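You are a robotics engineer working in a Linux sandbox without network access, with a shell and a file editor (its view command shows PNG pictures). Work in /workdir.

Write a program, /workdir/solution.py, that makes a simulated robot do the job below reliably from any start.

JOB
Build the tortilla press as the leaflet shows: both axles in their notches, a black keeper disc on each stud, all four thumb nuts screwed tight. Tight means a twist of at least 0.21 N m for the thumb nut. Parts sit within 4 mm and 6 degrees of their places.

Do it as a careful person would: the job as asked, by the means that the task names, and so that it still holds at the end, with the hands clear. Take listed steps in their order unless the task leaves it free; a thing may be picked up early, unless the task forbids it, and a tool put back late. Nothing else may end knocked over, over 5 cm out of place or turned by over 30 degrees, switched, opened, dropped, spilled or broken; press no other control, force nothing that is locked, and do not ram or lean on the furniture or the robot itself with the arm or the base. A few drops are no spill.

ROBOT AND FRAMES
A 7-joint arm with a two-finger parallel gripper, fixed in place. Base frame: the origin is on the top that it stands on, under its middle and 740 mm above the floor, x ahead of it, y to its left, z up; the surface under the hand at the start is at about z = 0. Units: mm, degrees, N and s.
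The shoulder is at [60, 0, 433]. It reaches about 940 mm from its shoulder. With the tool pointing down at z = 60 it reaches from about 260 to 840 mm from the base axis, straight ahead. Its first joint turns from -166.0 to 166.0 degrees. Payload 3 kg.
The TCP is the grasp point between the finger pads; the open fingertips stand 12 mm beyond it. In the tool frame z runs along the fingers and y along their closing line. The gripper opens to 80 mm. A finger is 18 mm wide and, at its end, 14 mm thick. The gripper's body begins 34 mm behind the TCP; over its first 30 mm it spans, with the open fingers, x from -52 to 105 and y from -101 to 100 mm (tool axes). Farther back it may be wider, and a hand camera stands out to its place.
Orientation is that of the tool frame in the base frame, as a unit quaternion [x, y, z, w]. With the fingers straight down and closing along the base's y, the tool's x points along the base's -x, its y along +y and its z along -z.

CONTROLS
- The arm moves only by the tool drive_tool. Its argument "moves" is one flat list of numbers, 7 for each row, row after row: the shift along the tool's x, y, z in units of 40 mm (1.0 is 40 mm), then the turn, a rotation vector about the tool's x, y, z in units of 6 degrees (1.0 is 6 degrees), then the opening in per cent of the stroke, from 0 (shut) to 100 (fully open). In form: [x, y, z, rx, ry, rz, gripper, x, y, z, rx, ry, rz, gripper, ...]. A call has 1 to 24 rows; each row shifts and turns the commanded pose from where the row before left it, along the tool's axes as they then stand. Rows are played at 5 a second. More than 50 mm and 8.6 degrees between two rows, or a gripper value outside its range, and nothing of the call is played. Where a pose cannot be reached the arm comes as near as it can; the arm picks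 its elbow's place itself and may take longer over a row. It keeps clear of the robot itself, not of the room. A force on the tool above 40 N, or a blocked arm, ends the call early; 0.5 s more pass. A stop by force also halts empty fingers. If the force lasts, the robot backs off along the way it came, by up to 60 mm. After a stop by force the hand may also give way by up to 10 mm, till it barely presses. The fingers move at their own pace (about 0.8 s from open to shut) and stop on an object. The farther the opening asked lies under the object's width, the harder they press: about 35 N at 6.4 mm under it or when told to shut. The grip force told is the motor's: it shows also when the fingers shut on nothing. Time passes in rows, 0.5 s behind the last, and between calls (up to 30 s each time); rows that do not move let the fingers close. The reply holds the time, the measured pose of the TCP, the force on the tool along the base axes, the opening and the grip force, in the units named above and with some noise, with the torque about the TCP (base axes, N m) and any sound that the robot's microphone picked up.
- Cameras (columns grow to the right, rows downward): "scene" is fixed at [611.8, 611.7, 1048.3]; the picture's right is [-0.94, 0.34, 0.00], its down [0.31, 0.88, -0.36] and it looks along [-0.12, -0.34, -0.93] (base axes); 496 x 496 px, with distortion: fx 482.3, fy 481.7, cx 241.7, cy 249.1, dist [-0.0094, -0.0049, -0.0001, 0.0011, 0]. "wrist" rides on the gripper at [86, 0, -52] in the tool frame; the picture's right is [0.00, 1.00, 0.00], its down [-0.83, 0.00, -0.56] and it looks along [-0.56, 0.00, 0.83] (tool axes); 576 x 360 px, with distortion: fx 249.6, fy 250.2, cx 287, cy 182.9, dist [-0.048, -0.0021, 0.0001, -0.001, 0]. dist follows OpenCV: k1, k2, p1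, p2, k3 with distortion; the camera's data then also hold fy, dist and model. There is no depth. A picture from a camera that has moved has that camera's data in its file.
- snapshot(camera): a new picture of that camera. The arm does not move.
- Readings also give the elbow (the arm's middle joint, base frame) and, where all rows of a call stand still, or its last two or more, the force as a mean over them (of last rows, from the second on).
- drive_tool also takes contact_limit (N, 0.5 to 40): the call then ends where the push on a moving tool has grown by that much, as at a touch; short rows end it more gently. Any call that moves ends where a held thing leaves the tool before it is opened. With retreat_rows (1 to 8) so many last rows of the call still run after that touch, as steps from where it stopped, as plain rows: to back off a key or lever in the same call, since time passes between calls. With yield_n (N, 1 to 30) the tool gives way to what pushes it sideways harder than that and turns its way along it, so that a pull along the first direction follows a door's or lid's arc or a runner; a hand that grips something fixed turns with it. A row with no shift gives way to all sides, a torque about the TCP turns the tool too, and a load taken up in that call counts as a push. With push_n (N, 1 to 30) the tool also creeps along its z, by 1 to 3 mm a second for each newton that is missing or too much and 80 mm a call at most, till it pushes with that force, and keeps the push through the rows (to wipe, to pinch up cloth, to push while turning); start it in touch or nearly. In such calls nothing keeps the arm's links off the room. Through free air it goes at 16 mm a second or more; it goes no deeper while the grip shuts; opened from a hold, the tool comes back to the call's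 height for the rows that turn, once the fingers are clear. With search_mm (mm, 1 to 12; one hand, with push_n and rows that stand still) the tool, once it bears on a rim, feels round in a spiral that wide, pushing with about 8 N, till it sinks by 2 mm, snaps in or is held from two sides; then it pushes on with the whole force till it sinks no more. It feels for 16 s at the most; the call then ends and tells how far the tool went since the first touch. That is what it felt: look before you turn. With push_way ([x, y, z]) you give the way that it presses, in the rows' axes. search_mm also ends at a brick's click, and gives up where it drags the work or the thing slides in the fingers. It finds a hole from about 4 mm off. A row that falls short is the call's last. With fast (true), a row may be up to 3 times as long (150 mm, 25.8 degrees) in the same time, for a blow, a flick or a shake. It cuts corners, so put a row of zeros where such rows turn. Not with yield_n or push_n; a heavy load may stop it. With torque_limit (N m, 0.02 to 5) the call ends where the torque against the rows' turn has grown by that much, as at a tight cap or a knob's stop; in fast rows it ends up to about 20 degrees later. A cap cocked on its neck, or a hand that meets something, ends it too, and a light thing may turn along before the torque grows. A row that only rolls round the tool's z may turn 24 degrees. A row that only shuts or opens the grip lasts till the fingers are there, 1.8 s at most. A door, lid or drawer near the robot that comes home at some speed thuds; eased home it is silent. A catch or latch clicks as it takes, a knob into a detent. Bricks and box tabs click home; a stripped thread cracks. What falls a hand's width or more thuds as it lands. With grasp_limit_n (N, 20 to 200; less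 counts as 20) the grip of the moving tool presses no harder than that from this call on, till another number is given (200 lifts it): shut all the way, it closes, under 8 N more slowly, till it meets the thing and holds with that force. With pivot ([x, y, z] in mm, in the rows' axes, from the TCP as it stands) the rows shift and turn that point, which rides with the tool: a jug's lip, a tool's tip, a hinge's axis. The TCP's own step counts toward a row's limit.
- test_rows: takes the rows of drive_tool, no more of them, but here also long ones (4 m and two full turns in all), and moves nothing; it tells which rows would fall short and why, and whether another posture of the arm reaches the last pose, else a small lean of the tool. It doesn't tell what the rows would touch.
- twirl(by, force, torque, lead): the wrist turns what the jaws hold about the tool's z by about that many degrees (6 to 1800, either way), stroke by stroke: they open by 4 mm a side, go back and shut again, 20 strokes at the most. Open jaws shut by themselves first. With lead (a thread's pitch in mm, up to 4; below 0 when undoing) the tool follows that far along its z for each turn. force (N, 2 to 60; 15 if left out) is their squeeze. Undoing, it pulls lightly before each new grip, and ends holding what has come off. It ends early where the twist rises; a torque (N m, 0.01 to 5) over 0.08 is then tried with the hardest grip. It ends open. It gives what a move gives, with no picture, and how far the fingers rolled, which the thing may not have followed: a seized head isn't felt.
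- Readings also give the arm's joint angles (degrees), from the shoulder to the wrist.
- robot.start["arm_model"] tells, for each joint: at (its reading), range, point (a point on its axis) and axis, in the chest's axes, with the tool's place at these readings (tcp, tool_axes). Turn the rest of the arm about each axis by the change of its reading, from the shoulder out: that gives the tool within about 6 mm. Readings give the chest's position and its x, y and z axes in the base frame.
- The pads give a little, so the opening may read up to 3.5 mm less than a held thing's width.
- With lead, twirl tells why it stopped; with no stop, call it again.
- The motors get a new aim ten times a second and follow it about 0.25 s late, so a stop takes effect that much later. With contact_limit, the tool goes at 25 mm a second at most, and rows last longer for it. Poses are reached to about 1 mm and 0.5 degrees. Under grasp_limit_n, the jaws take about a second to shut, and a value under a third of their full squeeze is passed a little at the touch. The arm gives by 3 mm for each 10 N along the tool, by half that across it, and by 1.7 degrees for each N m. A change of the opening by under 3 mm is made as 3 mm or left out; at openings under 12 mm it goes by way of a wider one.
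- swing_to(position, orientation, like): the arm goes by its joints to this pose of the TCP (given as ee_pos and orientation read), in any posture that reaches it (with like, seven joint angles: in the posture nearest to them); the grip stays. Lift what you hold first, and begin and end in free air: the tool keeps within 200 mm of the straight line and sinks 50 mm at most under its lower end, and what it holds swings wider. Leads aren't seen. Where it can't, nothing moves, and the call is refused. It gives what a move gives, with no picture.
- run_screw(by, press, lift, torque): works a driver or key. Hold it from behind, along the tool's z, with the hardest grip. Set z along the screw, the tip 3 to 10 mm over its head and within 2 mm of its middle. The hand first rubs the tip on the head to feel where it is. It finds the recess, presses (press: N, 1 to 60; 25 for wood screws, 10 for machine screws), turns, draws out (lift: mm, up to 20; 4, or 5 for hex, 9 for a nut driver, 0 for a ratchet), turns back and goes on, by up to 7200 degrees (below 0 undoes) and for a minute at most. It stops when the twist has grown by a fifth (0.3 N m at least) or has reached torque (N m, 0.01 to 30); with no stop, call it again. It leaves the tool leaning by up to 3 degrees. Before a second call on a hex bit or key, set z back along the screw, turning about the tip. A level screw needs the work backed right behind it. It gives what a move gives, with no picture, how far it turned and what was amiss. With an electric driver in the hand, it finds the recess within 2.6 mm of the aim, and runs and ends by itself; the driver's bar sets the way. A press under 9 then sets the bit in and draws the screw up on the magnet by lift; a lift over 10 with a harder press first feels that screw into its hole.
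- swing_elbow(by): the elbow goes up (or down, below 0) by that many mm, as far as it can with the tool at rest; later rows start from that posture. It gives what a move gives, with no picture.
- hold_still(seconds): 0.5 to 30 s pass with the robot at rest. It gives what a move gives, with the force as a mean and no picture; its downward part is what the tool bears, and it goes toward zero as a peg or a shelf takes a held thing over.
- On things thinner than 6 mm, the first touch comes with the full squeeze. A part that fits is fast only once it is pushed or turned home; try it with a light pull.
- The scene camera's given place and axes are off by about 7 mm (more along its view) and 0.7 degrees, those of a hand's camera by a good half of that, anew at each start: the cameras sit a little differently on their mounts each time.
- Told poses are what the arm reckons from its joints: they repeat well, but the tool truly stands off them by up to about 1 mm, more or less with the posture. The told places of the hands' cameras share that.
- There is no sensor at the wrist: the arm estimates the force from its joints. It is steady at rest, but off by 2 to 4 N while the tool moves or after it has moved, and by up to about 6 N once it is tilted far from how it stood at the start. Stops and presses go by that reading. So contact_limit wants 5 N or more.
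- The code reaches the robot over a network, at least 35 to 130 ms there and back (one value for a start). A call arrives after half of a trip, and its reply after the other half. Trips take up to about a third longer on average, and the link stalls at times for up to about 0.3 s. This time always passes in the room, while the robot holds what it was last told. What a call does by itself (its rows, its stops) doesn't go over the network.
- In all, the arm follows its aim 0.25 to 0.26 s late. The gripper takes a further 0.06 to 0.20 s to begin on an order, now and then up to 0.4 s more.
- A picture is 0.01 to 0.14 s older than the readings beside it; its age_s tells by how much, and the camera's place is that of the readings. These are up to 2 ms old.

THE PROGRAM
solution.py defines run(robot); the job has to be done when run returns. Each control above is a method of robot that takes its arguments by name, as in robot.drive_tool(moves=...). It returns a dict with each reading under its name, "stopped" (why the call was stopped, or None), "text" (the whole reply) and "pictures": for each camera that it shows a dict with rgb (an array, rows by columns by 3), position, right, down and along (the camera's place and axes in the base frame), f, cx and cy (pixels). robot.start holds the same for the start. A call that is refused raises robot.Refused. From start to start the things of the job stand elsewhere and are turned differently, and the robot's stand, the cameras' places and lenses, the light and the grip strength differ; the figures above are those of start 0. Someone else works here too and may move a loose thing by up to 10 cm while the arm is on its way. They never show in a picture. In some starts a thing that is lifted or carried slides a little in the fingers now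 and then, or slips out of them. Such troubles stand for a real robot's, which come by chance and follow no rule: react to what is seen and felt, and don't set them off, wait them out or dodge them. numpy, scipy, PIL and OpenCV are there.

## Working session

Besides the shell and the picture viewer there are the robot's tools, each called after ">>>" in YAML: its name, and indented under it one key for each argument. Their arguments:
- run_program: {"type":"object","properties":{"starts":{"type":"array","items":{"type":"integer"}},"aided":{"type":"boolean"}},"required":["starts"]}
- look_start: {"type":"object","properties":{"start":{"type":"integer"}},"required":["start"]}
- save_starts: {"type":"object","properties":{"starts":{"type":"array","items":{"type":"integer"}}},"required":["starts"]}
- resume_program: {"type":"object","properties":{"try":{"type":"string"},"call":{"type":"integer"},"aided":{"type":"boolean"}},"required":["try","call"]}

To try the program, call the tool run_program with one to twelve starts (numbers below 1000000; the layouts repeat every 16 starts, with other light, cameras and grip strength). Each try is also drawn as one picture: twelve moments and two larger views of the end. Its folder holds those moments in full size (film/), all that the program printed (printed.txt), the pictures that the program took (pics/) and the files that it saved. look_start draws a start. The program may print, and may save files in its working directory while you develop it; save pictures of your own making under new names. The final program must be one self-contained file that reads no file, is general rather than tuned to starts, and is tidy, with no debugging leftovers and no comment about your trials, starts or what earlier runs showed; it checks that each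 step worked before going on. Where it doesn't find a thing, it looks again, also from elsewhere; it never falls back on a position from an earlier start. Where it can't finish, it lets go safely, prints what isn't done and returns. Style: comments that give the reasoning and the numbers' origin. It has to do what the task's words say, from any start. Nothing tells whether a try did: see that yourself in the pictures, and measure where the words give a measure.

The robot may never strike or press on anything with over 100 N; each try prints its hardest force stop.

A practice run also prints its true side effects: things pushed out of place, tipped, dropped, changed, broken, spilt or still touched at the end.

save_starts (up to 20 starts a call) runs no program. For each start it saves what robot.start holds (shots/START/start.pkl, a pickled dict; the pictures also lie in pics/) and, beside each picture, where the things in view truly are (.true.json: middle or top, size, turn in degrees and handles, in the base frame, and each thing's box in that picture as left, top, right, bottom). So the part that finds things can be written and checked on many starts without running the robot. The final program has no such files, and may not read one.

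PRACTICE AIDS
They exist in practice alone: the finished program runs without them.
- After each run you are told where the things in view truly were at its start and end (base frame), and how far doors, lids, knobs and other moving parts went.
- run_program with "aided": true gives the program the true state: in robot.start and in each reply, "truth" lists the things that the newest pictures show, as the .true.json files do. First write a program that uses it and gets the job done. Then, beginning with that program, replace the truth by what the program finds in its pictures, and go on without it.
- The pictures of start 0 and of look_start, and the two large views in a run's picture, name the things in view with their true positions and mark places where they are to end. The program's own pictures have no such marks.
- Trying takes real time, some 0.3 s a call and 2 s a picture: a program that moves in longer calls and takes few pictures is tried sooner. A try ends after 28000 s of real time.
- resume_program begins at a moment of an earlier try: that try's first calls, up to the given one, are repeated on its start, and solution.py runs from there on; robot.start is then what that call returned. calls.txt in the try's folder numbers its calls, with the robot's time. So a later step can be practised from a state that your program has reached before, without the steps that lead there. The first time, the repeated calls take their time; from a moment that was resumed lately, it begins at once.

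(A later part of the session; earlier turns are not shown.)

```bash
cd /workdir/dev; sed -n 330,610p p5_pick.py; cat e4.py e8.py hook.py build.py
```

```text
        for roll in (0, 100):
            view = self.view_from(centre, 280, roll)
            survey = Survey([view], centre[:2] - 160, centre[:2] + 160)
            rivals = [self.press() for _ in range(9)]
            for rival, (pose, yaw) in zip(rivals[1:], itertools.product(survey.guesses("base", 0., 4), (0, 180))):
                rival.pose = pose @ flat(yaw=yaw)
            for rival in rivals:
                fit(rival, [view], LYING, [thing for thing in [self.arm.held] if thing], (8, 5, 3, 2, 1.5))
            seen = max(rivals, key=lambda rival: rival.score)
            print('  refound', untwist(inv(self.base.pose) @ seen.pose).round(1).tolist(), '%.2f' % seen.score)  #D
            if seen.score > .5:
                return self.move_base(seen.pose)
        raise Trouble("the press base is not to be seen")

    def aim(self, pose):
        return self.base.pose @ pose @ inv(self.arm.grip)

    def line_up(self, place):
        """Carry the held part to just over its place and line it up there. Returns its pose to be."""
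        arm, thing = self.arm, self.arm.held
        self.measure_grip(arm.look())
        costs = [self.goal_cost(self.aim(pose), arm.gap + 2, place.entry) for pose in place.poses]
        if min(costs) == np.inf:
            raise Trouble(f"the {thing.kind} is held so that it can't be put in place")
        pose = place.poses[np.argmin(costs)]
        for attempt in range(2):
            arm.travel(raised(self.aim(pose), place.entry + 20), self.things())
            arm.play([arm.pose])
            view = arm.look()
            if not self.measure_grip(view):
                raise Trouble(f"it can't be seen how the {thing.kind} lies in the fingers")
            if self.measure_base(view) or attempt:
                break
            self.refind_base()
        points = np.array(KEY_POINTS[thing.kind], float)
        for _ in range(4):   # until a last look shows that the part has not slid on the way
            over, before = raised(self.aim(pose), place.entry + 3), apply(arm.grip, points)
            touched = arm.line(over, 4, 1, contact_limit=8) or arm.settle(over, before)
            if touched:
                arm.line(raised(arm.pose, 8), 4)
            self.measure_grip(arm.look())
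            if not touched and abs(apply(arm.grip, points) - before).max() < .7:
                break
        return pose

    def rock(self, place, pose, direction, width):
        """Rock a part that sticks under a light push, about the place where its side force would vanish."""
        arm = self.arm
        axis = self.base.pose @ pose @ pose_of(np.mean(KEY_POINTS[place.kind], 0))
        here = flat(*np.array(arm.reply["force"]) * [.2, .2, 0]) @ arm.pose   # the arm gives 0.15 mm/N sideways
        yaw = 2 if place.kind == "post" else .7
        way = [axis @ flat(*width * np.sin(6 * np.pi * t) * heading(direction + 90 * t), yaw * np.sin(2 * np.pi * t))
               @ inv(axis) @ here for t in np.arange(1, 25) / 24]
        arm.play(way, push_n=4, push_way=(-arm.pose[2, :3]).tolist())

    def insert(self, place):
        """Set the held part into its place and let go. Returns how far above its seat it stands."""
        arm = self.arm
        for _ in range(3):
            pose = self.line_up(place)
            _mark(self)  #D
            goal = self.aim(pose)
            height = self.lower(goal, place.entry)
            if height > place.entry - 1.5:   # on the stud's tip or a notch's edge
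                arm.play([arm.pose], push_n=4, search_mm=3, push_way=(-arm.pose[2, :3]).tolist())
                print('  felt', str(arm.reply['stopped'])[:60], untwist(inv(goal) @ arm.pose).round(1).tolist())  #D
            for k, width in enumerate((1.5, 2, 2.5, None) if arm.held.shape.drum else (2.5, 2.5, 2.5, None)):
                height = arm.pose[2, 3] - goal[2, 3]
                if height < place.seated:
                    place.thing = self.let_go()
                    place.thing.pose = self.base.pose @ (place.poses[0] if place.thing.shape.drum else pose)
                    return height
                if width is None or height > place.entry - 1.5:
                    break
                self.rock(place, pose, 70 * k - 45, width)
                print('  rocked', untwist(inv(goal) @ arm.pose).round(1).tolist(), arm.reply['force'])  #D
            arm.line(raised(arm.pose, place.entry + 15 - height), 4)
        raise Trouble(f"the {place.kind} would not go into its place")

    def inspect(self, place, rise=0.):
        """Look at a built part, from other sides too if need be. Returns it as seen, or None."""
        arm, best = self.arm, None
        arm.line(arm.within_reach(raised(arm.pose, 45)), 20, 1)
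        for roll in (None, 0, 120):
            view = arm.look() if roll is None else self.view_from(place.thing.position, 220, roll)
            self.measure_base(view, place.thing)
            for dz in {0., rise, place.entry / 3, place.entry * 2 / 3}:
                seen = Thing(place.kind, raised(place.thing.pose, dz))
                fit(seen, [view], place.spread, self.things(place.thing), (6, 4, 3, 2, 1.5, 1.5))
                if seen.score > (best.score if best else .45) and norm((seen.position - place.thing.position)[:2]) < 6:
                    best = seen
            print('  placed', best and untwist(inv(place.thing.pose) @ best.pose).round(1).tolist(), best and '%.2f' % best.score)  #D
            if best and (place.holds(best) or best.score > .7):
                break
        return best

    # ---- the nuts

    def over_nut(self, place, rise):
        """Bring the open fingers round a nut that stands this far above its seat."""
        arm = self.arm
        arm.opening = WIDTH["nut"] + 10
        roll = min((0, 40, -40, 80), key=lambda roll: round(self.goal_cost(
            tool_at(*polar(place.thing.position), place.thing.position[2] + 16, roll), 40, 20) / 20, 0))

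        def tool():   # the fingertips stay 4 mm above the disc
            return tool_at(*polar(place.thing.position), place.thing.position[2] + rise + 4 + FINGERTIP, roll)

        for attempt in range(2):
            arm.travel(raised(tool(), 45), self.things())
            arm.play([arm.pose])
            if self.measure_base(arm.look(), place.thing if rise else None) or attempt:
                break
            self.refind_base()
        arm.line(raised(tool(), 16), 8, 1)
        arm.settle(raised(tool(), 16))
        if arm.line(tool(), 2, 1, contact_limit=8):
            arm.line(raised(tool(), 30), 8)
            raise Trouble("the fingers did not get round the nut")
        arm.settle(tool())

    def run_down(self, place, rise):
        """Twirl a nut down its thread till the twist rises. Returns whether it did."""
        arm = self.arm
        self.over_nut(place, rise)
        wrist = arm.reply["joint angles"][6]
        for _ in range(4):   # a call makes about three turns, and the nut needs six or seven
            stopped = arm.note(self.robot.twirl(by=1800, lead=PITCH, torque=SNUG))
            arm.opening = arm.gap
            height = arm.pose[2, 3] - FINGERTIP - 4 - place.thing.position[2]
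            print('  twirled h %.1f' % height, stopped, arm.reply.get('fingers rolled'), arm.reply.get('strokes'))  #D
            if stopped:
                break
            arm.line(raised(arm.pose, max(0, 1.5 - height)), 4)   # the hand sinks faster than the nut does
        arm.line(raised(arm.pose, 30), 8)
        back = wrist - arm.reply["joint angles"][6]   # twirling may leave the last joint next to its stop
        arm.play([arm.pose @ flat(yaw=turn) for turn in np.linspace(0, back, int(abs(back) / 20) + 2)[1:]])
        return bool(stopped) and "twist" in stopped

    def tighten(self, place):
        """The arm tells torques only to 0.2 N m, so the pads serve as a slipping clutch instead."""
        arm = self.arm
        self.over_nut(place, 0)
        arm.fingers(0, grasp_limit_n=CLUTCH)
        if abs(arm.gap - WIDTH["nut"]) < 4:
            start = arm.pose
            stopped = arm.play([start @ flat(yaw=3 * k) for k in range(1, 16)], torque_limit=.6)
            print('  tighten', arm.gap, arm.reply['gripper_force'], arm.reply['ft_torque'][2], 'turned %.0f' % untwist(inv(start) @ arm.pose)[5], stopped)  #D
            place.done = True
        arm.fingers(WIDTH["nut"] + 10, grasp_limit_n=200)
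        arm.line(raised(arm.pose, 30), 8)

    # ---- the order of things

    def make_room(self, thing):
        """Set aside a loose part that keeps the fingers off this one. Returns whether there was one."""
        corners = thing.corners().reshape(-1, 3)
        near = sorted((other for other in self.loose if other is not thing), key=lambda other: other.distance(corners).min())
        near = [other for other in near[:4] if other.distance(corners).min() < 100]
        for group in [[other] for other in near] + [near] * (len(near) > 1):
            plan = self.without(*group).plan_aside(thing) and next(filter(None, map(self.plan_aside, group)), None)
            if plan:
                self.shift(plan)
                return True
        return False

    def fetch(self, place):
        """Take a part for this place into the fingers, by way of a better spot if it lies badly."""
        for _ in range(6):
            things = [thing for thing in self.loose if thing.kind == place.kind]
            if not things:
                raise Moved(f"there is no {place.kind} in sight", self.base.position)
            thing = max(things, key=lambda thing: len(thing.witnesses))   # one that has tipped over is seen to first
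            plan = None if thing.witnesses else self.plan_for(things, place)
            if place.kind == "plate" and (not plan or plan.grasp.slant > 12) and not thing.witnesses and self.draw_near(thing):
                continue
            cost = plan.cost if plan else np.inf
            detour = cost > AWKWARD and self.plan_aside(thing, cost - 15)
            if detour:
                self.shift(detour)
                continue
            plan = plan or self.plan_for(things, place)
            if plan:
                return self.take(plan)
            if not (self.make_room(thing) or thing.shape.drum and not thing.witnesses and self.slide_out(thing)):
                self.loose.remove(thing)   # it may have been seen wrongly
                raise (Fell if self.arm.drops else Moved)(f"there is no room for the fingers at the {place.kind}", thing.position)
        raise Trouble(f"the {place.kind} could not be brought within good reach")

    def clear_round_press(self):
        """Discs and nuts that the built press would hem in are moved to a free spot beforehand."""
        later = self.without(*(thing for thing in self.loose if not thing.shape.drum))
        later.places = places()
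        for place in later.places[:5]:
            place.thing = Thing(place.kind, self.base.pose @ place.poses[0])
        for thing in later.loose:
            spots = self.free_spots(thing)
            plan = later.plan(thing, spots)
            cost = plan.cost if plan else np.inf
            plan = cost > AWKWARD and thing in self.loose and self.plan(thing, spots, limit=cost - 12)
            if plan:
                print('  early', thing.kind, thing.position.round().tolist(), '%.0f' % cost)  #D
                self.shift(plan)

    def put(self, place):
        self.fetch(place)
        place.rise = self.insert(place)

    def check(self, place):
        """See that a part sits in its place, with a nut run down first; if not, it is a loose part again."""
        snug = place.kind != "nut" or self.run_down(place, place.rise)
        seen = self.inspect(place, place.rise)
        if seen and place.holds(seen) and snug:
            place.done = place.kind != "nut"
            place.sits = True
        elif seen and place.kind == "nut":
            place.rise = max(0., seen.position[2] - place.thing.position[2])
            raise Trouble("the nut is not down on its disc yet")
        else:
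            where, place.thing = place.thing.position, None
            self.loose += [seen] if seen else []
            raise Fell(f"the {place.kind} does not sit in its place", where)

    def persist(self, action, finished, tries=10):
        """Repeat an action till it has worked, looking for parts that were moved or dropped in between."""
        lost = None
        for _ in range(tries):
            _mark(self)  #D
            if finished() or self.arm.reply["t"] > PATIENCE and not self.arm.held:
                return
            try:
                if self.arm.held:
                    self.set_aside()
                    self.refind_base()   # the failed try may have pushed it
                if lost and any(self.missing(kind) for kind in PARTS):
                    self.arm.fingers(60)
                    if isinstance(lost, Fell):
                        self.hunt(self.views_round(lost.where), lost.where)
                    self.search(lost.where[None] * [1, 1, 0])
                lost = None
                action()
            except (Trouble, self.robot.Refused) as trouble:
                print("   ", trouble)
                lost = trouble if isinstance(trouble, Moved) else lost

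    def review(self):
        """A last look at the whole press from two sides; a part that is seen out of place is not done."""
        views = []
        for roll in (0, 120):
            views.append(self.view_from(self.base.position + [0, 0, 60], 230, roll))
            self.measure_base(views[-1])
        for place in self.places:
            seen = Thing(place.kind, place.thing.pose)
            fit(seen, views, place.spread, self.things(place.thing), (6, 4, 3, 2, 1.5, 1.5))
            print('  review', place.kind, untwist(inv(place.thing.pose) @ seen.pose).round(1).tolist(), '%.2f' % seen.score)  #D
            place.done &= seen.score < SURE or place.holds(seen)

    def build(self):
        cleared = [1] if self.built() else []  #D
        self.persist(lambda: cleared.append(self.clear_round_press()), lambda: cleared, 4)
        for place in self.places:
            print(place.name)
            self.persist(lambda: self.check(place) if place.thing else self.put(place), lambda: place.sits, 16)
            if not place.sits:
                raise Trouble(f"the {place.name} could not be put in place")
        for place in self.places:
            self.persist(lambda: self.tighten(place), lambda: place.done, 4)
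        self.review()

    def withdraw(self):
        """Put down whatever is held, if need be just where it is, and take the hand clear."""
        arm = self.arm
        self.persist(lambda: None, lambda: not arm.held, 3)
        if arm.held:
            arm.line(raised(arm.pose, -arm.pose[2, 3]), 4, contact_limit=6)
            self.let_go()
        arm.line(arm.within_reach(raised(arm.pose, 40)), 8, contact_limit=15)
        arm.travel(arm.within_reach(raised(arm.pose, max(0, 280 - arm.pose[2, 3]))), self.things())
def run(robot):
    rec=_Rec(robot); rec.quiet=True
    try:
        job=Job(rec)
        def work():
            if _STATE: _load(job,_STATE)
            else: job.survey()
            job.build()
        for step in (work,job.withdraw):
            try: step()
            except (Trouble,robot.Refused) as e: print('GAVE UP',e)
        if not all(p.done for p in job.places): print('GAVE UP',len([p.name for p in job.places if not p.done]),[p.name for p in job.places if not p.done][0])
    finally: rec.save()
class _Dropper:
    """practice only: opens the fingers once during a carry"""
    def __init__(s,rec,seed,chance):
        s.rec=rec; s.rng=np.random.default_rng(seed); s.chance=chance; s.job=None; s.last=None; s.left=None; s.count={}
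        s.start=rec.start; s.Refused=rec.Refused
    def __getattr__(s,name): return getattr(s.rec,name)
    def drive_tool(s,moves,**k):
        held=s.job.arm.held
        if held is None: s.last=None
        elif s.last is not held:
            s.last=held; s.left=None; kind=held.kind
            p,most=s.chance[kind]
            if s.count.get(kind,0)<most and s.rng.random()<p and not held.witnesses: s.left=int(s.rng.integers(5,34))
        if held is not None and s.left is not None and not any(x in k for x in ('push_n',)) and k.get('contact_limit',25)==25:
            n=len(moves)//7
            if n>s.left:
                m=np.array(moves).reshape(-1,7)[:s.left+3].copy(); m[s.left:,6]=min(100,(s.job.arm.gap+8)/.8)
                s.rec.drive_tool(moves=m.ravel().tolist())
                r=dict(s.rec.drive_tool(moves=[0,0,0,0,0,0,0]*3)); r['stopped']='the held thing left the tool'
                s.count[held.kind]=s.count.get(held.kind,0)+1; s.left=None; print('  INJECTED',held.kind)
                return r
            s.left-=n
        return s.rec.drive_tool(moves=moves,**k)
def run(robot):
    global PATIENCE
    PATIENCE=1350
    rec=_Rec(robot); rec.quiet=True
    try:
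        seed=int(robot.start['pictures']['wrist']['rgb'].sum())
        d=_Dropper(rec,seed,{'yoke':(.15,1),'plate':(.6,1),'post':(.5,2),'lever':(.5,1),'disc':(.35,2),'nut':(.8,1)})
        job=d.job=Job(d)
        job.run_down=lambda place,rise: 1/0
        def work():
            if _STATE: _load(job,_STATE)
            else: job.survey()
            if seed%4==0 and not _STATE:
                t=[t for t in job.loose if t.kind==('disc','nut')[seed//4%2]][0]; print('  SLIDE',t.kind,t.position); job.slide_out(t)
            job.build()
        for step in (work,job.withdraw):
            try: step()
            except ZeroDivisionError: _bi.print('reached the end')
            except (Trouble,robot.Refused) as e: print('GAVE UP',e)
        _bi.print('drops',d.count)
    finally: rec.save()
import pickle as _pk, time as _tm
class _Rec:
    def __init__(s,robot): s._r=robot; s.start=dict(robot.start,**_MODEL); _fill(s,robot); s.Refused=robot.Refused; s.log=[('start',{},robot.start)]; s.n=_N0; s.states={}
    def __getattr__(s,name):
        f=getattr(s._r,name)
        def g(**k):
            try: r=f(**k)
            except s.Refused as e:
                s.log.append((name,k,e.args)); raise
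            s.n+=1; q=dict(r)
            if q.get('pictures'): q['pictures']={c:dict(p,rgb=cv2.imencode('.png',p['rgb'])[1]) for c,p in q['pictures'].items()}
            s.log.append((name,k,q))
            if r.get('stopped') and not s.__dict__.get('quiet'): print(f'   [{s.n}] {name} stopped:',r['stopped'][:90])
            return r
        return g
    def save(s): _pk.dump(s.log,open('log.pkl','wb')); _pk.dump((s.states,s.start['arm_model'],s.start['chest position']),open('states.pkl','wb'))
np.set_printoptions(suppress=True,precision=1,linewidth=160)
def _dump(job):
    f=lambda t: None if t is None else (t.kind,t.pose.tolist(),t.score)
    a=job.arm
    return dict(base=f(job.base),leaflet=f(job.leaflet),trays=[f(t) for t in job.trays],loose=[f(t) for t in job.loose],built=[f(p.thing) for p in job.places],
        mount=a.mount.tolist(),bias=np.median(a.biases,0).tolist(),opening=a.opening,held=f(a.held),grip=None if a.grip is None else a.grip.tolist(),squared=None if a.squared is None else a.squared.tolist(),drops=a.drops,palette={k:np.vstack(v)[::max(1,len(np.vstack(v))//150)].round().astype(int).tolist() for k,v in job.palette.items() if v},flags=[(float(p.rise),bool(p.sits),bool(p.done)) for p in job.places])
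def _load(job,d):
    f=lambda t: None if t is None else Thing(t[0],np.array(t[1]),t[2])
    job.base,job.leaflet,job.trays,job.loose=f(d['base']),f(d['leaflet']),[f(t) for t in d['trays']],[f(t) for t in d['loose']]
    for p,t in zip(job.places,d['built']): p.thing=f(t)
    a=job.arm; a.biases=[np.array(d.get('bias',[-.7,0,0]))]*9; a.note(a.reply); a.mount=np.array(d['mount']); a.opening=d['opening']; a.held=f(d['held']); a.grip=None if d['grip'] is None else np.array(d['grip'])
    a.squared=np.array(d['squared']) if d.get('squared') else a.grip; a.drops=d.get('drops',0); job.palette.update({k:[np.float32(v)] for k,v in d.get('palette',{}).items()})
    for p,f in zip(job.places,d.get('flags',[])): p.rise,p.sits,p.done=f
def _mark(job):
    r=job.robot; r.states[r.n]=_dump(job); print(f'[{r.n}]',end=' ')

def _fill(s,robot):
    if _STATE:
        if 'ee_pos' not in s.start: s.start.update(robot.hold_still(seconds=.5))
        if not s.start.get('pictures',{}).get('wrist'): s.start['pictures']=robot.snapshot(camera='wrist')['pictures']
import builtins as _bi
_SEEN=set()
_DBG=open('debug.txt','w',buffering=1) if '_STATE' in globals() else None
def print(*a,**k):
    if _DBG is None: return _bi.print(*a,**k)
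    _bi.print(*a,**k,file=_DBG)
    if a and str(a[0]) in ('   ','GAVE UP') and str(a) not in _SEEN and len(_SEEN)<8: _SEEN.add(str(a)); _bi.print(' '.join(map(str,a))[:110])
import sys,glob,pickle
src=''.join(open(f).read() for f in sorted(glob.glob('/workdir/dev/p[0-9]_*.py')))
st,n0,model=None,0,{}
if len(sys.argv)>2:
    states,am,cp=pickle.load(open(f'/workdir/runs/{sys.argv[2]}/states.pkl','rb')); n0=int(sys.argv[3]); st=states[n0]; model={'arm_model':am,'chest position':cp}
src+=f'\n_STATE={st!r}\n_N0={n0}\n_MODEL={model!r}\n'.replace('np.float64','float')+open('/workdir/dev/hook.py').read()+open('/workdir/dev/'+sys.argv[1]).read()
open('/workdir/solution.py','w').write(src)
```

```bash
cd /workdir/dev; cat p2_vision.py
```

```text
# ------------------------------------------------------------------------------------- pictures

class View:
    """One picture and its camera; `mount` corrects the camera's told pose."""

    def __init__(self, picture, mount=np.zeros(6), finger_gap=None):
        self.rgb = picture["rgb"]
        self.smooth = cv2.GaussianBlur(self.rgb.astype(np.float32), (0, 0), .7)
        self.focal = np.array([picture["f"], picture["fy"]])
        self.centre, self.dist = np.array([picture["cx"], picture["cy"]]), np.array(picture["dist"])
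        axes = np.column_stack([picture["right"], picture["down"], picture["along"]])
        self.told = pose_of(picture["position"], Rotation.from_matrix(axes).as_matrix())
        self.pose = self.told @ twist(mount)
        self.tool = self.told @ inv(CAMERA)   # of use for the wrist camera alone
        self.free = np.zeros(self.rgb.shape[:2], np.uint8)
        self.free[4:-4, 4:-4] = 1
        if finger_gap is not None:
            self.hide_fingers(finger_gap)

    def hide_fingers(self, gap):
        """Mask each finger's tip and shank, taken as boxes in the tool frame."""
        for side in (-1, 1):
            for xs, ys, zs in (((-10, 10), (-1, 16), (-9, 13)), ((-12, 11), (8, 28), (-34, -8))):
                corners = np.array(list(itertools.product(xs, side * (gap / 2 + np.array(ys)), zs)))
                uv = self.project(apply(self.tool, corners))
                cv2.fillConvexPoly(self.free, cv2.convexHull(uv.round().astype(np.int32)), 0)

    @property
    def eye(self):
        return self.pose[:3, 3]

    def project(self, points, pose=None):
        pose = self.pose if pose is None else pose
        q = (points - pose[:3, 3]) @ pose[:3, :3]
        x, y = (q[..., i] / np.maximum(q[..., 2], 1.) for i in (0, 1))
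        r2 = np.minimum(x * x + y * y, 3.)  # the lens model folds over far outside the picture
        k1, k2, p1, p2, k3 = self.dist
        gain = 1 + r2 * (k1 + r2 * (k2 + r2 * k3))
        return np.stack([x * gain + 2 * p1 * x * y + p2 * (r2 + 2 * x * x),
                         y * gain + p1 * (r2 + 2 * y * y) + 2 * p2 * x * y], -1) * self.focal + self.centre

    def read(self, image, uv):
        uv = uv.astype(np.float32)
        return cv2.remap(image, uv[..., 0], uv[..., 1], cv2.INTER_LINEAR)

    def sees(self, points, others=()):
        seen = self.read(self.free, self.project(points)[None])[0] > 0
        for other in others:
            back = inv(other.pose)
            seen &= ~blocked(apply(back, points), apply(back, self.eye), other.shape.boxes, .5)
        return seen

    def grain(self, points):
        """The length on a level surface that one pixel covers at these points."""
        ray = points - self.eye
        return norm(ray, axis=-1) ** 2 / np.maximum(-ray[..., 2], 1.) / self.focal[0]

    def colour(self, thing, others=()):
        face = apply(thing.pose, thing.shape.face)
        face = face[self.sees(face, others)]
        return np.median(self.read(self.smooth, self.project(face)[None])[0], 0) if len(face) else None

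    def colours(self, thing, others=()):
        """Samples from all over the thing's image."""
        points = apply(thing.pose, inside_of(thing.shape, 200))
        return self.read(self.smooth, self.project(points)[None])[0][self.sees(points, others)]

    def edges(self, thing, others, reach, lost=0.):
        """Look across each visible edge of the model, up to `reach` pixels, for the picture's edge.

        Returns the model points' numbers, the pixels found, the normals and the edges' strengths.
        """
        shape, T = thing.shape, thing.pose
        eye = apply(inv(T), self.eye)
        points = apply(T, shape.outline(eye, lost)[0])
        ok = self.sees(points, others) & shape.shows(eye)
        uv = self.project(points)
        along = self.project(points + shape.tangent @ T[:3, :3].T) - uv
        along /= norm(along, axis=1)[:, None] + 1e-9
        # Two edges that run side by side within the blur can't be told apart: keep the main one.
        index = np.flatnonzero(ok)
        a, b = index[cKDTree(uv[index]).query_pairs(2.5, output_type="ndarray")].T
        close = (shape.edge[a] != shape.edge[b]) & (abs((along[a] * along[b]).sum(1)) > .9)
        a, b = a[close], b[close]
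        ok[a[~shape.search[a]]] = ok[b[~shape.search[b]]] = False
        index = np.flatnonzero(ok)
        uv, along = uv[index], along[index]
        normal = along[:, ::-1] * [-1, 1]
        if not len(index):
            return index, uv, normal, np.zeros(0)
        steps = np.arange(-reach - 2, reach + 2.1, .5)
        across = uv[:, None] + steps[:, None] * normal[:, None]
        profile = sum(self.read(self.smooth, across + k * along[:, None]) for k in (-1, 0, 1)) / 3
        step = norm(profile[:, 6:-2] - profile[:, 2:-6], axis=2)
        groove = np.maximum((profile[:, 8:] + profile[:, :-8]) / 2 - profile[:, 4:-4], 0).sum(2)
        contrast = np.where(shape.groove[index, None], groove, step)
        steps = steps[4:-4]
        peak = (contrast[:, 1:-1] >= contrast[:, :-2]) & (contrast[:, 1:-1] > contrast[:, 2:])
        best = np.argmax(peak * contrast[:, 1:-1] * np.exp(-(steps[1:-1] / reach) ** 2), 1) + 1
        left, top, right = (contrast[np.arange(len(index)), best + k] for k in (-1, 0, 1))
        offset = steps[best] + np.clip(.25 * (left - right) / np.minimum(left - 2 * top + right, -1e-6), -.5, .5)
        # Grain and noise reach about 5 grey levels; from 20 on an edge counts in full.
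        return index, uv + normal * offset[:, None], normal, np.clip((top - 5) / 15, 0, 1) * peak.any(1)


# The wrist camera in the tool frame, as the robot's description gives it.
CAMERA = pose_of([86.3, 0, -52], np.column_stack([[0, 1, 0], [-.8271, 0, -.562], [-.562, 0, .8271]]))
MOUNT_ERROR = np.array([4, 4, 4, .5, .5, .5])

# How far a pose may differ from a guess: shifts along, then turns about, the thing's own axes.
LEVEL = np.array([20, 20, 2, .05, .05, 20])
LYING = np.array([20, 20, .1, .05, .05, 20])
ASKEW = np.array([20, 20, 4, 10, 10, 20])
FREE = np.full(6, 10.)


def fit(thing, views, spread=LEVEL, others=(), reaches=(4, 3, 2, 1.5), frame=np.eye(4), mount=None):
    """Move the thing till its edges lie on those of the pictures; sets its pose and its score.

    The pose is held to the guess by `spread`, along the axes of `frame` (given in the thing's own).
    With a `mount`, the camera's mount is fitted too, and returned.
    """
    shape, guess, unframe = thing.shape, thing.pose @ frame, inv(frame)
    x = np.zeros(7) if mount is None else np.r_[np.zeros(7), mount]   # the pose, the width lost in shade, the mount
    prior = 1 / np.r_[spread, shape.dim, MOUNT_ERROR][:len(x)]
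    for reach in reaches:
        found = [(view, *view.edges(thing, others, reach, x[6])) for view in views]
        found = [(view, [shape.outline(apply(inv(thing.pose), view.eye), lost)[0][i] for lost in (0, 1)],
                  uv, normal, strength, i) for view, i, uv, normal, strength in found if len(i)]
        if not found:
            thing.score = thing.shown = 0.
            return mount

        def misses(x):
            T = guess @ twist(x[:6]) @ unframe
            return np.concatenate([
                ((view.project(apply(T, full + x[6] * (less - full)), None if mount is None else view.told @ twist(x[7:]))
                  - uv) * normal).sum(1) for view, (full, less), uv, normal, _, _ in found])

        strength = np.concatenate([f[4] for f in found])
        index = np.concatenate([f[5] for f in found])
        miss = misses(x)
        jacobian = np.column_stack([misses(x + d) - miss for d in np.eye(len(x)) * .01]) / .01
        step = np.zeros(len(x))
        for _ in range(5):
            weight = strength * shape.weight[index] / (1 + ((miss + jacobian @ step) / (reach / 3)) ** 2)
            step = -np.linalg.solve((jacobian.T * weight) @ jacobian + np.diag(prior ** 2),
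                                    (jacobian.T * weight) @ miss + prior ** 2 * x)
        x = x + step
        thing.pose = guess @ twist(x[:6]) @ unframe
        if mount is not None:
            for view in views:
                view.pose = view.told @ twist(x[7:])
    # The score is the share of the visible edges that the pictures confirm.
    hit = np.minimum(2 * strength, 1) * (abs(miss + jacobian @ step) < .8)
    thing.shown = shape.weight[index].sum()
    thing.score = float(hit @ shape.weight[index] / (thing.shown + 8))
    return None if mount is None else x[7:]


def coloured_right(kind, rgb):
    """Wide limits, for the light and the cameras' colour casts differ, and brass may glare white."""
    r, g, b = np.moveaxis(rgb, -1, 0) + 1.
    if kind in ("base", "plate"):
        return (r > 1.15 * g) & (g > 1.3 * b) & (g > 60)
    if kind in ("yoke", "post"):
        return (r > 1.12 * g) & (r < 2.2 * g) & (g < 150)
    if kind == "lever":
        return (r > 1.45 * g) & (g < 1.4 * b)
    if kind == "disc":
        return (r < 1.4 * b) & (g < 160)
    if kind == "nut":
        return (g > 1.4 * b) & (r < 1.6 * g) | (g > 215)
    if kind == "tray":
        return (r < 2 * b) & (g < 170)
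    return (r < 1.65 * b) & (g > 80)


class Survey:
    """Pictures laid onto level planes over a square of the table, and searched there."""

    # Cell size, and the step and the range of the turns tried: the rim moves by about a cell a step.
    SEARCH = {"base": (3., 3, 360), "leaflet": (5., 2, 360), "tray": (5., 3, 180), "plate": (3., 4, 360),
              "lever": (3., 3, 180), "yoke": (1.5, 3, 180),
              "post": (1.5, 10, 360), "disc": (1.5, 360, 360), "nut": (1.5, 360, 360)}

    def __init__(self, views, low, high, others=()):
        self.views, self.low, self.high, self.others = views, np.array(low), np.array(high), list(others)
        self.layers = {}

    def layer(self, z, cell):
        """At height z: the edges' direction, as a vector of the doubled angle, and the colour."""
        if (z, cell) not in self.layers:
            x, y = np.meshgrid(*(np.arange(a, b, cell) for a, b in zip(self.low, self.high)))
            points = np.stack([x, y, 0 * x + z], -1).astype(np.float32)
            total, weights = np.zeros(x.shape, np.complex64), np.full(x.shape, 1e-6, np.float32)
            colour = np.zeros(points.shape, np.float32)
            for view in self.views:
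                uv, grain = view.project(points), view.grain(points)
                free = view.free.copy()
                for other in self.others:
                    for box in other.corners():
                        if box[:, 2].max() > z + 3 and ((box - view.eye) @ view.pose[:3, 2]).min() > 10:
                            box[:, 2] = np.maximum(box[:, 2], z)
                            outline = np.clip(view.project(box), -3000, 3000).astype(np.int32)
                            cv2.fillConvexPoly(free, cv2.convexHull(outline), 0)
                seen = cv2.erode(view.read(free, uv), np.ones((3, 3), np.uint8))
                rgb = view.read(view.smooth, uv)
                image = cv2.GaussianBlur(np.log(rgb + 40), (0, 0), .7)
                gradient = cv2.Sobel(image, -1, 1, 0) + 1j * cv2.Sobel(image, -1, 0, 1)
                edge = (gradient ** 2).sum(2) * np.clip(grain / cell, 1, 2) ** 2
                weight = seen / np.maximum(grain, .6) ** 4  # the sharpest view of a spot counts most
                total += weight * edge / (abs(edge) + .12)
                colour += weight[..., None] * rgb
                weights += weight
            total /= weights
            self.layers[z, cell] = (cv2.GaussianBlur(np.dstack([total.real, total.imag]), (0, 0), .7),
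                                    colour / weights[..., None])
        return self.layers[z, cell]

    def guesses(self, kind, floor, count):
        """The poses at which the thing's top edges match the layers best."""
        shape, (cell, turn, turns) = SHAPES[kind], self.SEARCH[kind]
        corner = (shape.point + np.sqrt(2) * shape.outward * shape.radius[:, None]).round(3)
        point, tangent, weight = (a[shape.search] for a in (corner, shape.tangent, shape.weight))
        half = int(norm(point[:, :2], axis=1).max() / cell) + 2
        best = best_yaw = None
        for yaw in range(0, turns, turn):
            spin = np.exp(1j * np.radians(yaw))
            at = (point[:, 0] + 1j * point[:, 1]) * spin / cell + half * (1 + 1j)
            normal = -((tangent[:, 0] + 1j * tangent[:, 1]) * spin) ** 2 * weight / weight.sum()
            match = 0
            for z in np.unique(point[:, 2]):
                on = point[:, 2] == z
                stamp = np.zeros((2 * half + 1, 2 * half + 1, 2), np.float32)
                np.add.at(stamp, (at[on].imag.round().astype(int), at[on].real.round().astype(int)),
                          np.c_[normal[on].real, normal[on].imag])
                layer = cv2.copyMakeBorder(self.layer(z + floor, cell)[0], *[half] * 4, cv2.BORDER_CONSTANT)
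                match = match + cv2.matchTemplate(layer, stamp, cv2.TM_CCORR)
            if best is None:
                best, best_yaw = match, np.zeros(match.shape)
            best_yaw[match > best], best = yaw, np.maximum(best, match)
        rows, columns = np.indices(best.shape)
        spin, share = np.exp(1j * np.radians(best_yaw)) / cell, 0
        for z in np.unique(shape.face[:, 2]):   # the look of the face, at each cell's best turn
            edges, colour = self.layer(z + floor, cell)
            right = coloured_right(kind, colour).astype(np.float32)
            if kind == "leaflet":   # its print tells it from the floor, which is as pale
                right *= np.minimum(cv2.blur(norm(edges, axis=2), (9, 9)) / .15, 1)
            for x, y, _ in shape.face[shape.face[:, 2] == z]:
                at = columns + 1j * rows + (x + 1j * y) * spin
                share += cv2.remap(right, np.float32(at.real), np.float32(at.imag), cv2.INTER_LINEAR) / len(shape.face)
        best *= share
        for _ in range(count):
            row, column = np.unravel_index(best.argmax(), best.shape)
            if best[row, column] < (.03 if kind == "leaflet" else .1):
                return
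            yield flat(*(self.low + [column * cell, row * cell]), floor, best_yaw[row, column])
            cv2.circle(best, (int(column), int(row)), int(max(15 / cell, half / 3)), 0, -1)

    def best_views(self, thing, count=3):
        points = apply(thing.pose, thing.shape.point[thing.shape.search])
        worth = [(view.sees(points, self.others) / view.grain(points)).mean() for view in self.views]
        return [self.views[i] for i in np.argsort(worth)[::-1][:count] if worth[i] > .5 * max(worth)]

    def find(self, kind, count, floor=TRAY_FLOOR / 2, reaches=(4, 3, 2, 1.5)):
        """Up to `count` fitted candidates of the right colour, the best first."""
        found = []
        for pose in self.guesses(kind, floor, count):
            ends = (0, 180) if kind in ("lever", "base", "post") else (0,)
            slides = (0, 8, -8, 16, -16) if kind == "lever" else (0,)   # its long edges match anywhere along them
            rivals = [Thing(kind, pose @ flat(x, yaw=yaw)) for x in slides for yaw in ends]
            views = self.best_views(rivals[0])
            for rival in rivals:
                fit(rival, views, LEVEL, self.others, reaches)
            thing = max(rivals, key=lambda rival: rival.score)
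            colours = [view.colour(thing, self.others) for view in views]
            if any(rgb is not None and coloured_right(kind, rgb) for rgb in colours):
                found.append(thing)
        return sorted(found, key=lambda thing: -thing.score)


def colour_cells(rgb):
    """Hue and brightness, as indices into a histogram."""
    r, g, b = np.moveaxis(np.log(rgb + 15), -1, 0)
    return tuple(np.clip(v, 0, 47).astype(int) for v in ((r - g) * 28 + 12, (g - b) * 28 + 12, (g - 2.7) * 12))


def histogram(colours, blur):
    counts = np.zeros((48, 48, 48))
    np.add.at(counts, colour_cells(np.vstack(colours)), 1)
    return gaussian_filter(counts / counts.sum(), blur)


class Hunt:
    """The search for a part that fell and may lie in any pose, in several pictures at once.

    Many resting poses are drawn by lot. Those whose edges come near the pictures', with the
    part's colour between them, are improved.
    """

    SIZE, FOCAL, BINS = (620, 390), 250., 8   # the pictures are redrawn without distortion
    CELL = 3.

    def __init__(self, kind, palette, views, centre, others, floor):
        self.kind, self.shape = kind, SHAPES[kind]
        self.views, self.centre, self.others = views, centre, others
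        # Shade and glare give colours that the part has not shown before, so rare ones count as well.
        own, common = histogram(palette, (1, 1, 3)) + 2e-4, histogram([view.smooth[view.free > 0] for view in views], (.7, .7, 1))
        self.likely = np.float32(own / (own + 2 * common))
        self.maps = [self.edge_maps(view) for view in views]
        self.low = np.float32(centre[:2] - 330)
        x, y = np.meshgrid(*(np.arange(a, a + 660, self.CELL) for a in self.low))
        heights = floor(np.c_[x.ravel(), y.ravel(), np.zeros(x.size)]).reshape(x.shape).astype(np.float32)
        self.heights = cv2.erode(heights, np.ones((5, 5), np.uint8))   # a guess may be a little inside its prop

    def edge_maps(self, view):
        """For each direction, the distance to the nearest such edge; how well the colour fits the
        part; and the depth from which on the view is blocked."""
        u, v = np.meshgrid(*(np.arange(n) - n / 2 for n in self.SIZE))
        rays = np.dstack([u / self.FOCAL, v / self.FOCAL, 0 * u + 1]) @ view.pose[:3, :3].T
        uv = view.project(view.eye + 100 * rays)
        rgb, free = view.read(view.smooth, uv), view.read(view.free, uv) > 0
        image = np.log(rgb + 25)
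        doubled = ((cv2.Sobel(image, -1, 1, 0) + 1j * cv2.Sobel(image, -1, 0, 1)) ** 2).sum(2)
        gradient = 1000 * np.sqrt(doubled)
        edge = (cv2.Canny(np.int16(gradient.real), np.int16(gradient.imag), 180, 320, L2gradient=True) > 0) & free
        near = [edge & ((doubled * np.exp(-2j * np.pi * k / self.BINS)).real < -.75 * abs(doubled)) for k in range(self.BINS)]
        depth = np.where(free, 2000., 0.)[::4, ::4]
        for other in self.others:
            back = inv(other.pose)
            local = rays[::4, ::4] @ back[:3, :3].T + 1e-9
            for low, high in other.shape.boxes - apply(back, view.eye):
                enter, leave = np.minimum(low / local, high / local).max(2), np.maximum(low / local, high / local).min(2)
                depth = np.where((0 < enter) & (enter < leave), np.minimum(depth, enter + 10), depth)
        distances = [cv2.distanceTransform(np.uint8(~on), cv2.DIST_L2, 3) for on in near]
        return distances, self.likely[colour_cells(rgb)], np.float32(depth)

    def rest(self, poses):
        """Lower or raise each pose till the part lies on what is under it."""
        x, y, z = np.moveaxis(poses[:, :3] @ np.float32(np.insert(box_edges(self.shape.boxes, 25), 3, 1, 1).T), 1, 0)
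        under = cv2.remap(self.heights, (x - self.low[0]) / self.CELL, (y - self.low[1]) / self.CELL, cv2.INTER_NEAREST)
        poses[:, 2, 3] += (under - z).max(1)
        return poses

    def rater(self, reach):
        """A function that tells how much better than by chance each pose matches the pictures."""
        shape, count = self.shape, 90
        pick = np.linspace(0, len(shape.point) - 1, count).astype(int)
        point = np.r_[(shape.point + shape.outward * shape.radius[:, None])[pick], inside_of(shape, 20)]
        point, tangent, middle = np.float32(np.insert(point, 3, 1, 1).T), np.float32(shape.tangent[pick].T), middle_of(shape)
        sights = np.float32([shape.shows(middle + 300 * sight)[pick] * shape.weight[pick] for sight in SIGHTS])
        sights /= sights.sum(1)[:, None] + 5
        gains = [[np.maximum(1 - distance / reach, 0) for distance in maps[0]] for maps in self.maps]
        gains = [np.vstack([gain - cv2.blur(gain, (41, 41)) for gain in of_view]) for of_view in gains]

        def rate(poses):
            total = 0
            for view, gain, (_, likely, depth) in zip(self.views, gains, self.maps):
                seen = np.float32(inv(view.pose)[:3]) @ poses
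                (x, y, z), (dx, dy, dz) = np.moveaxis(seen @ point, 1, 0), np.moveaxis(seen[..., :3] @ tangent, 1, 0)
                x, y = x / np.maximum(z, 20), y / np.maximum(z, 20)
                u, v = x * self.FOCAL + self.SIZE[0] / 2, y * self.FOCAL + self.SIZE[1] / 2
                free = (z > 20) & (z < cv2.remap(depth, u / 4, v / 4, cv2.INTER_NEAREST))
                way = cv2.phase(dx - x[:, :count] * dz, dy - y[:, :count] * dz)
                way = np.floor(way * np.float32(self.BINS / np.pi) + .5) % self.BINS
                near = cv2.remap(gain, u[:, :count], v[:, :count] + way * self.SIZE[1], cv2.INTER_NEAREST)
                sight = -np.einsum("ni,nij->nj", seen @ np.float32([*middle, 1]), seen[..., :3])
                total += (near * free[:, :count] * sights[(sight @ SIGHTS.T).argmax(1)]).sum(1)
                colour = cv2.remap(likely, u[:, count:], v[:, count:], cv2.INTER_NEAREST)
                total += ((np.minimum(colour, .6) - .4) * free[:, count:]).mean(1) / 2
            return total
        return lambda poses: np.concatenate([rate(poses[k:k + 2000]) for k in range(0, len(poses), 2000)])

    def guesses(self, random, count=300000, span=160):
        middle, size = middle_of(self.shape), norm(np.ptp(self.shape.point, axis=0)) / 3

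        def resting(turns, places):
            poses = np.tile(np.eye(4, dtype=np.float32), (len(turns), 1, 1))
            poses[:, :3, :3], poses[:, :3, 3] = turns, places - turns @ middle
            return np.concatenate([self.rest(poses[k:k + 5000]) for k in range(0, len(poses), 5000)])

        # It lies on one of its faces, or leans from there over one edge or two.
        angles = random.uniform(-1, 1, (count, 3)) * [45, 45, 180] * (random.random((count, 3)) < [.5, .5, 1])
        turns = Rotation.from_euler("xyz", angles, degrees=True).as_matrix() @ random.choice(RESTS[self.kind], count)[:, :3, :3]
        poses = resting(turns, self.centre + random.uniform(-span, span, (count, 3)))
        for reach, keep, tries in ((12, 3000, 0), (12, 1000, 15), (8, 300, 30), (5, 80, 50), (3, 30, 80)):
            rate = self.rater(reach)
            for step in (reach / 2, reach / 3, reach / 4) if tries else ():
                change = random.normal(0, step, (2, len(poses), tries, 3)) * (np.arange(tries) > 0)[:, None]
                turns = Rotation.from_rotvec(change[0].reshape(-1, 3) / size).as_matrix() @ poses[:, :3, :3].repeat(tries, 0)
                moved = resting(turns, (poses[:, :3] @ [*middle, 1]).repeat(tries, 0) + change[1].reshape(-1, 3))
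                poses = moved[rate(moved).reshape(-1, tries).argmax(1) + np.arange(len(poses)) * tries]
            poses = poses[np.argsort(-rate(poses))[:keep]]
        return [pose_of(pose[:3, 3], Rotation.from_matrix(pose[:3, :3]).as_matrix()) for pose in poses]

    def likeness(self, thing):
        """How well the colours within its outline fit the part, from 0 to 1."""
        colours = np.vstack([view.colours(thing, self.others) for view in self.views])
        return self.likely[colour_cells(colours)].sum() / (len(colours) + 20)

    def find(self, random, seeds=()):
        """Fitted candidates of the right colour, the best first. The seeds are poses to be tried in any case."""
        middle, found, tried = middle_of(self.shape), [], []
        # Turned over, these parts differ only by a notch, a gap or an axle.
        turns = {"post": 180 * np.eye(4, 3), "yoke": [(0, 0, 0), (0, 180, 0)], "lever": [(0, 0, 0), (0, 0, 180)]}
        twins = [pose_of(middle) @ twist([0, 0, 0, *turn]) @ pose_of(-middle) for turn in turns.get(self.kind, [(0, 0, 0)])]
        for pose in [*seeds, *self.guesses(random)]:
            if len(tried) == 8 + len(seeds) or any(norm(untwist(inv(other) @ pose)) < 8 for other in tried[len(seeds):]):
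                continue
            tried.append(pose)
            for twin in twins:
                thing = Thing(self.kind, pose @ twin)
                fit(thing, self.views, FREE, self.others, (5, 4, 3, 2, 1.5))
                if self.kind in ("disc", "nut", "lever") and thing.pose[2, 2] < 0:
                    thing.pose = thing.pose @ pose_of(middle) @ twist([0, 0, 0, 180, 0, 0]) @ pose_of(-middle)
                thing.like = self.likeness(thing)  #D
                if self.likeness(thing) > (.3 if self.kind == "plate" else .45):   # the plate is as pale as the table
                    found.append(thing)
        # An edge speaks for a pose if it is confirmed more often than a wrong twin's edges are.
        chance = min(.6, max([thing.score - .1 for thing in found], default=0))
        return sorted(found, key=lambda thing: (chance - thing.score) * thing.shown)
```

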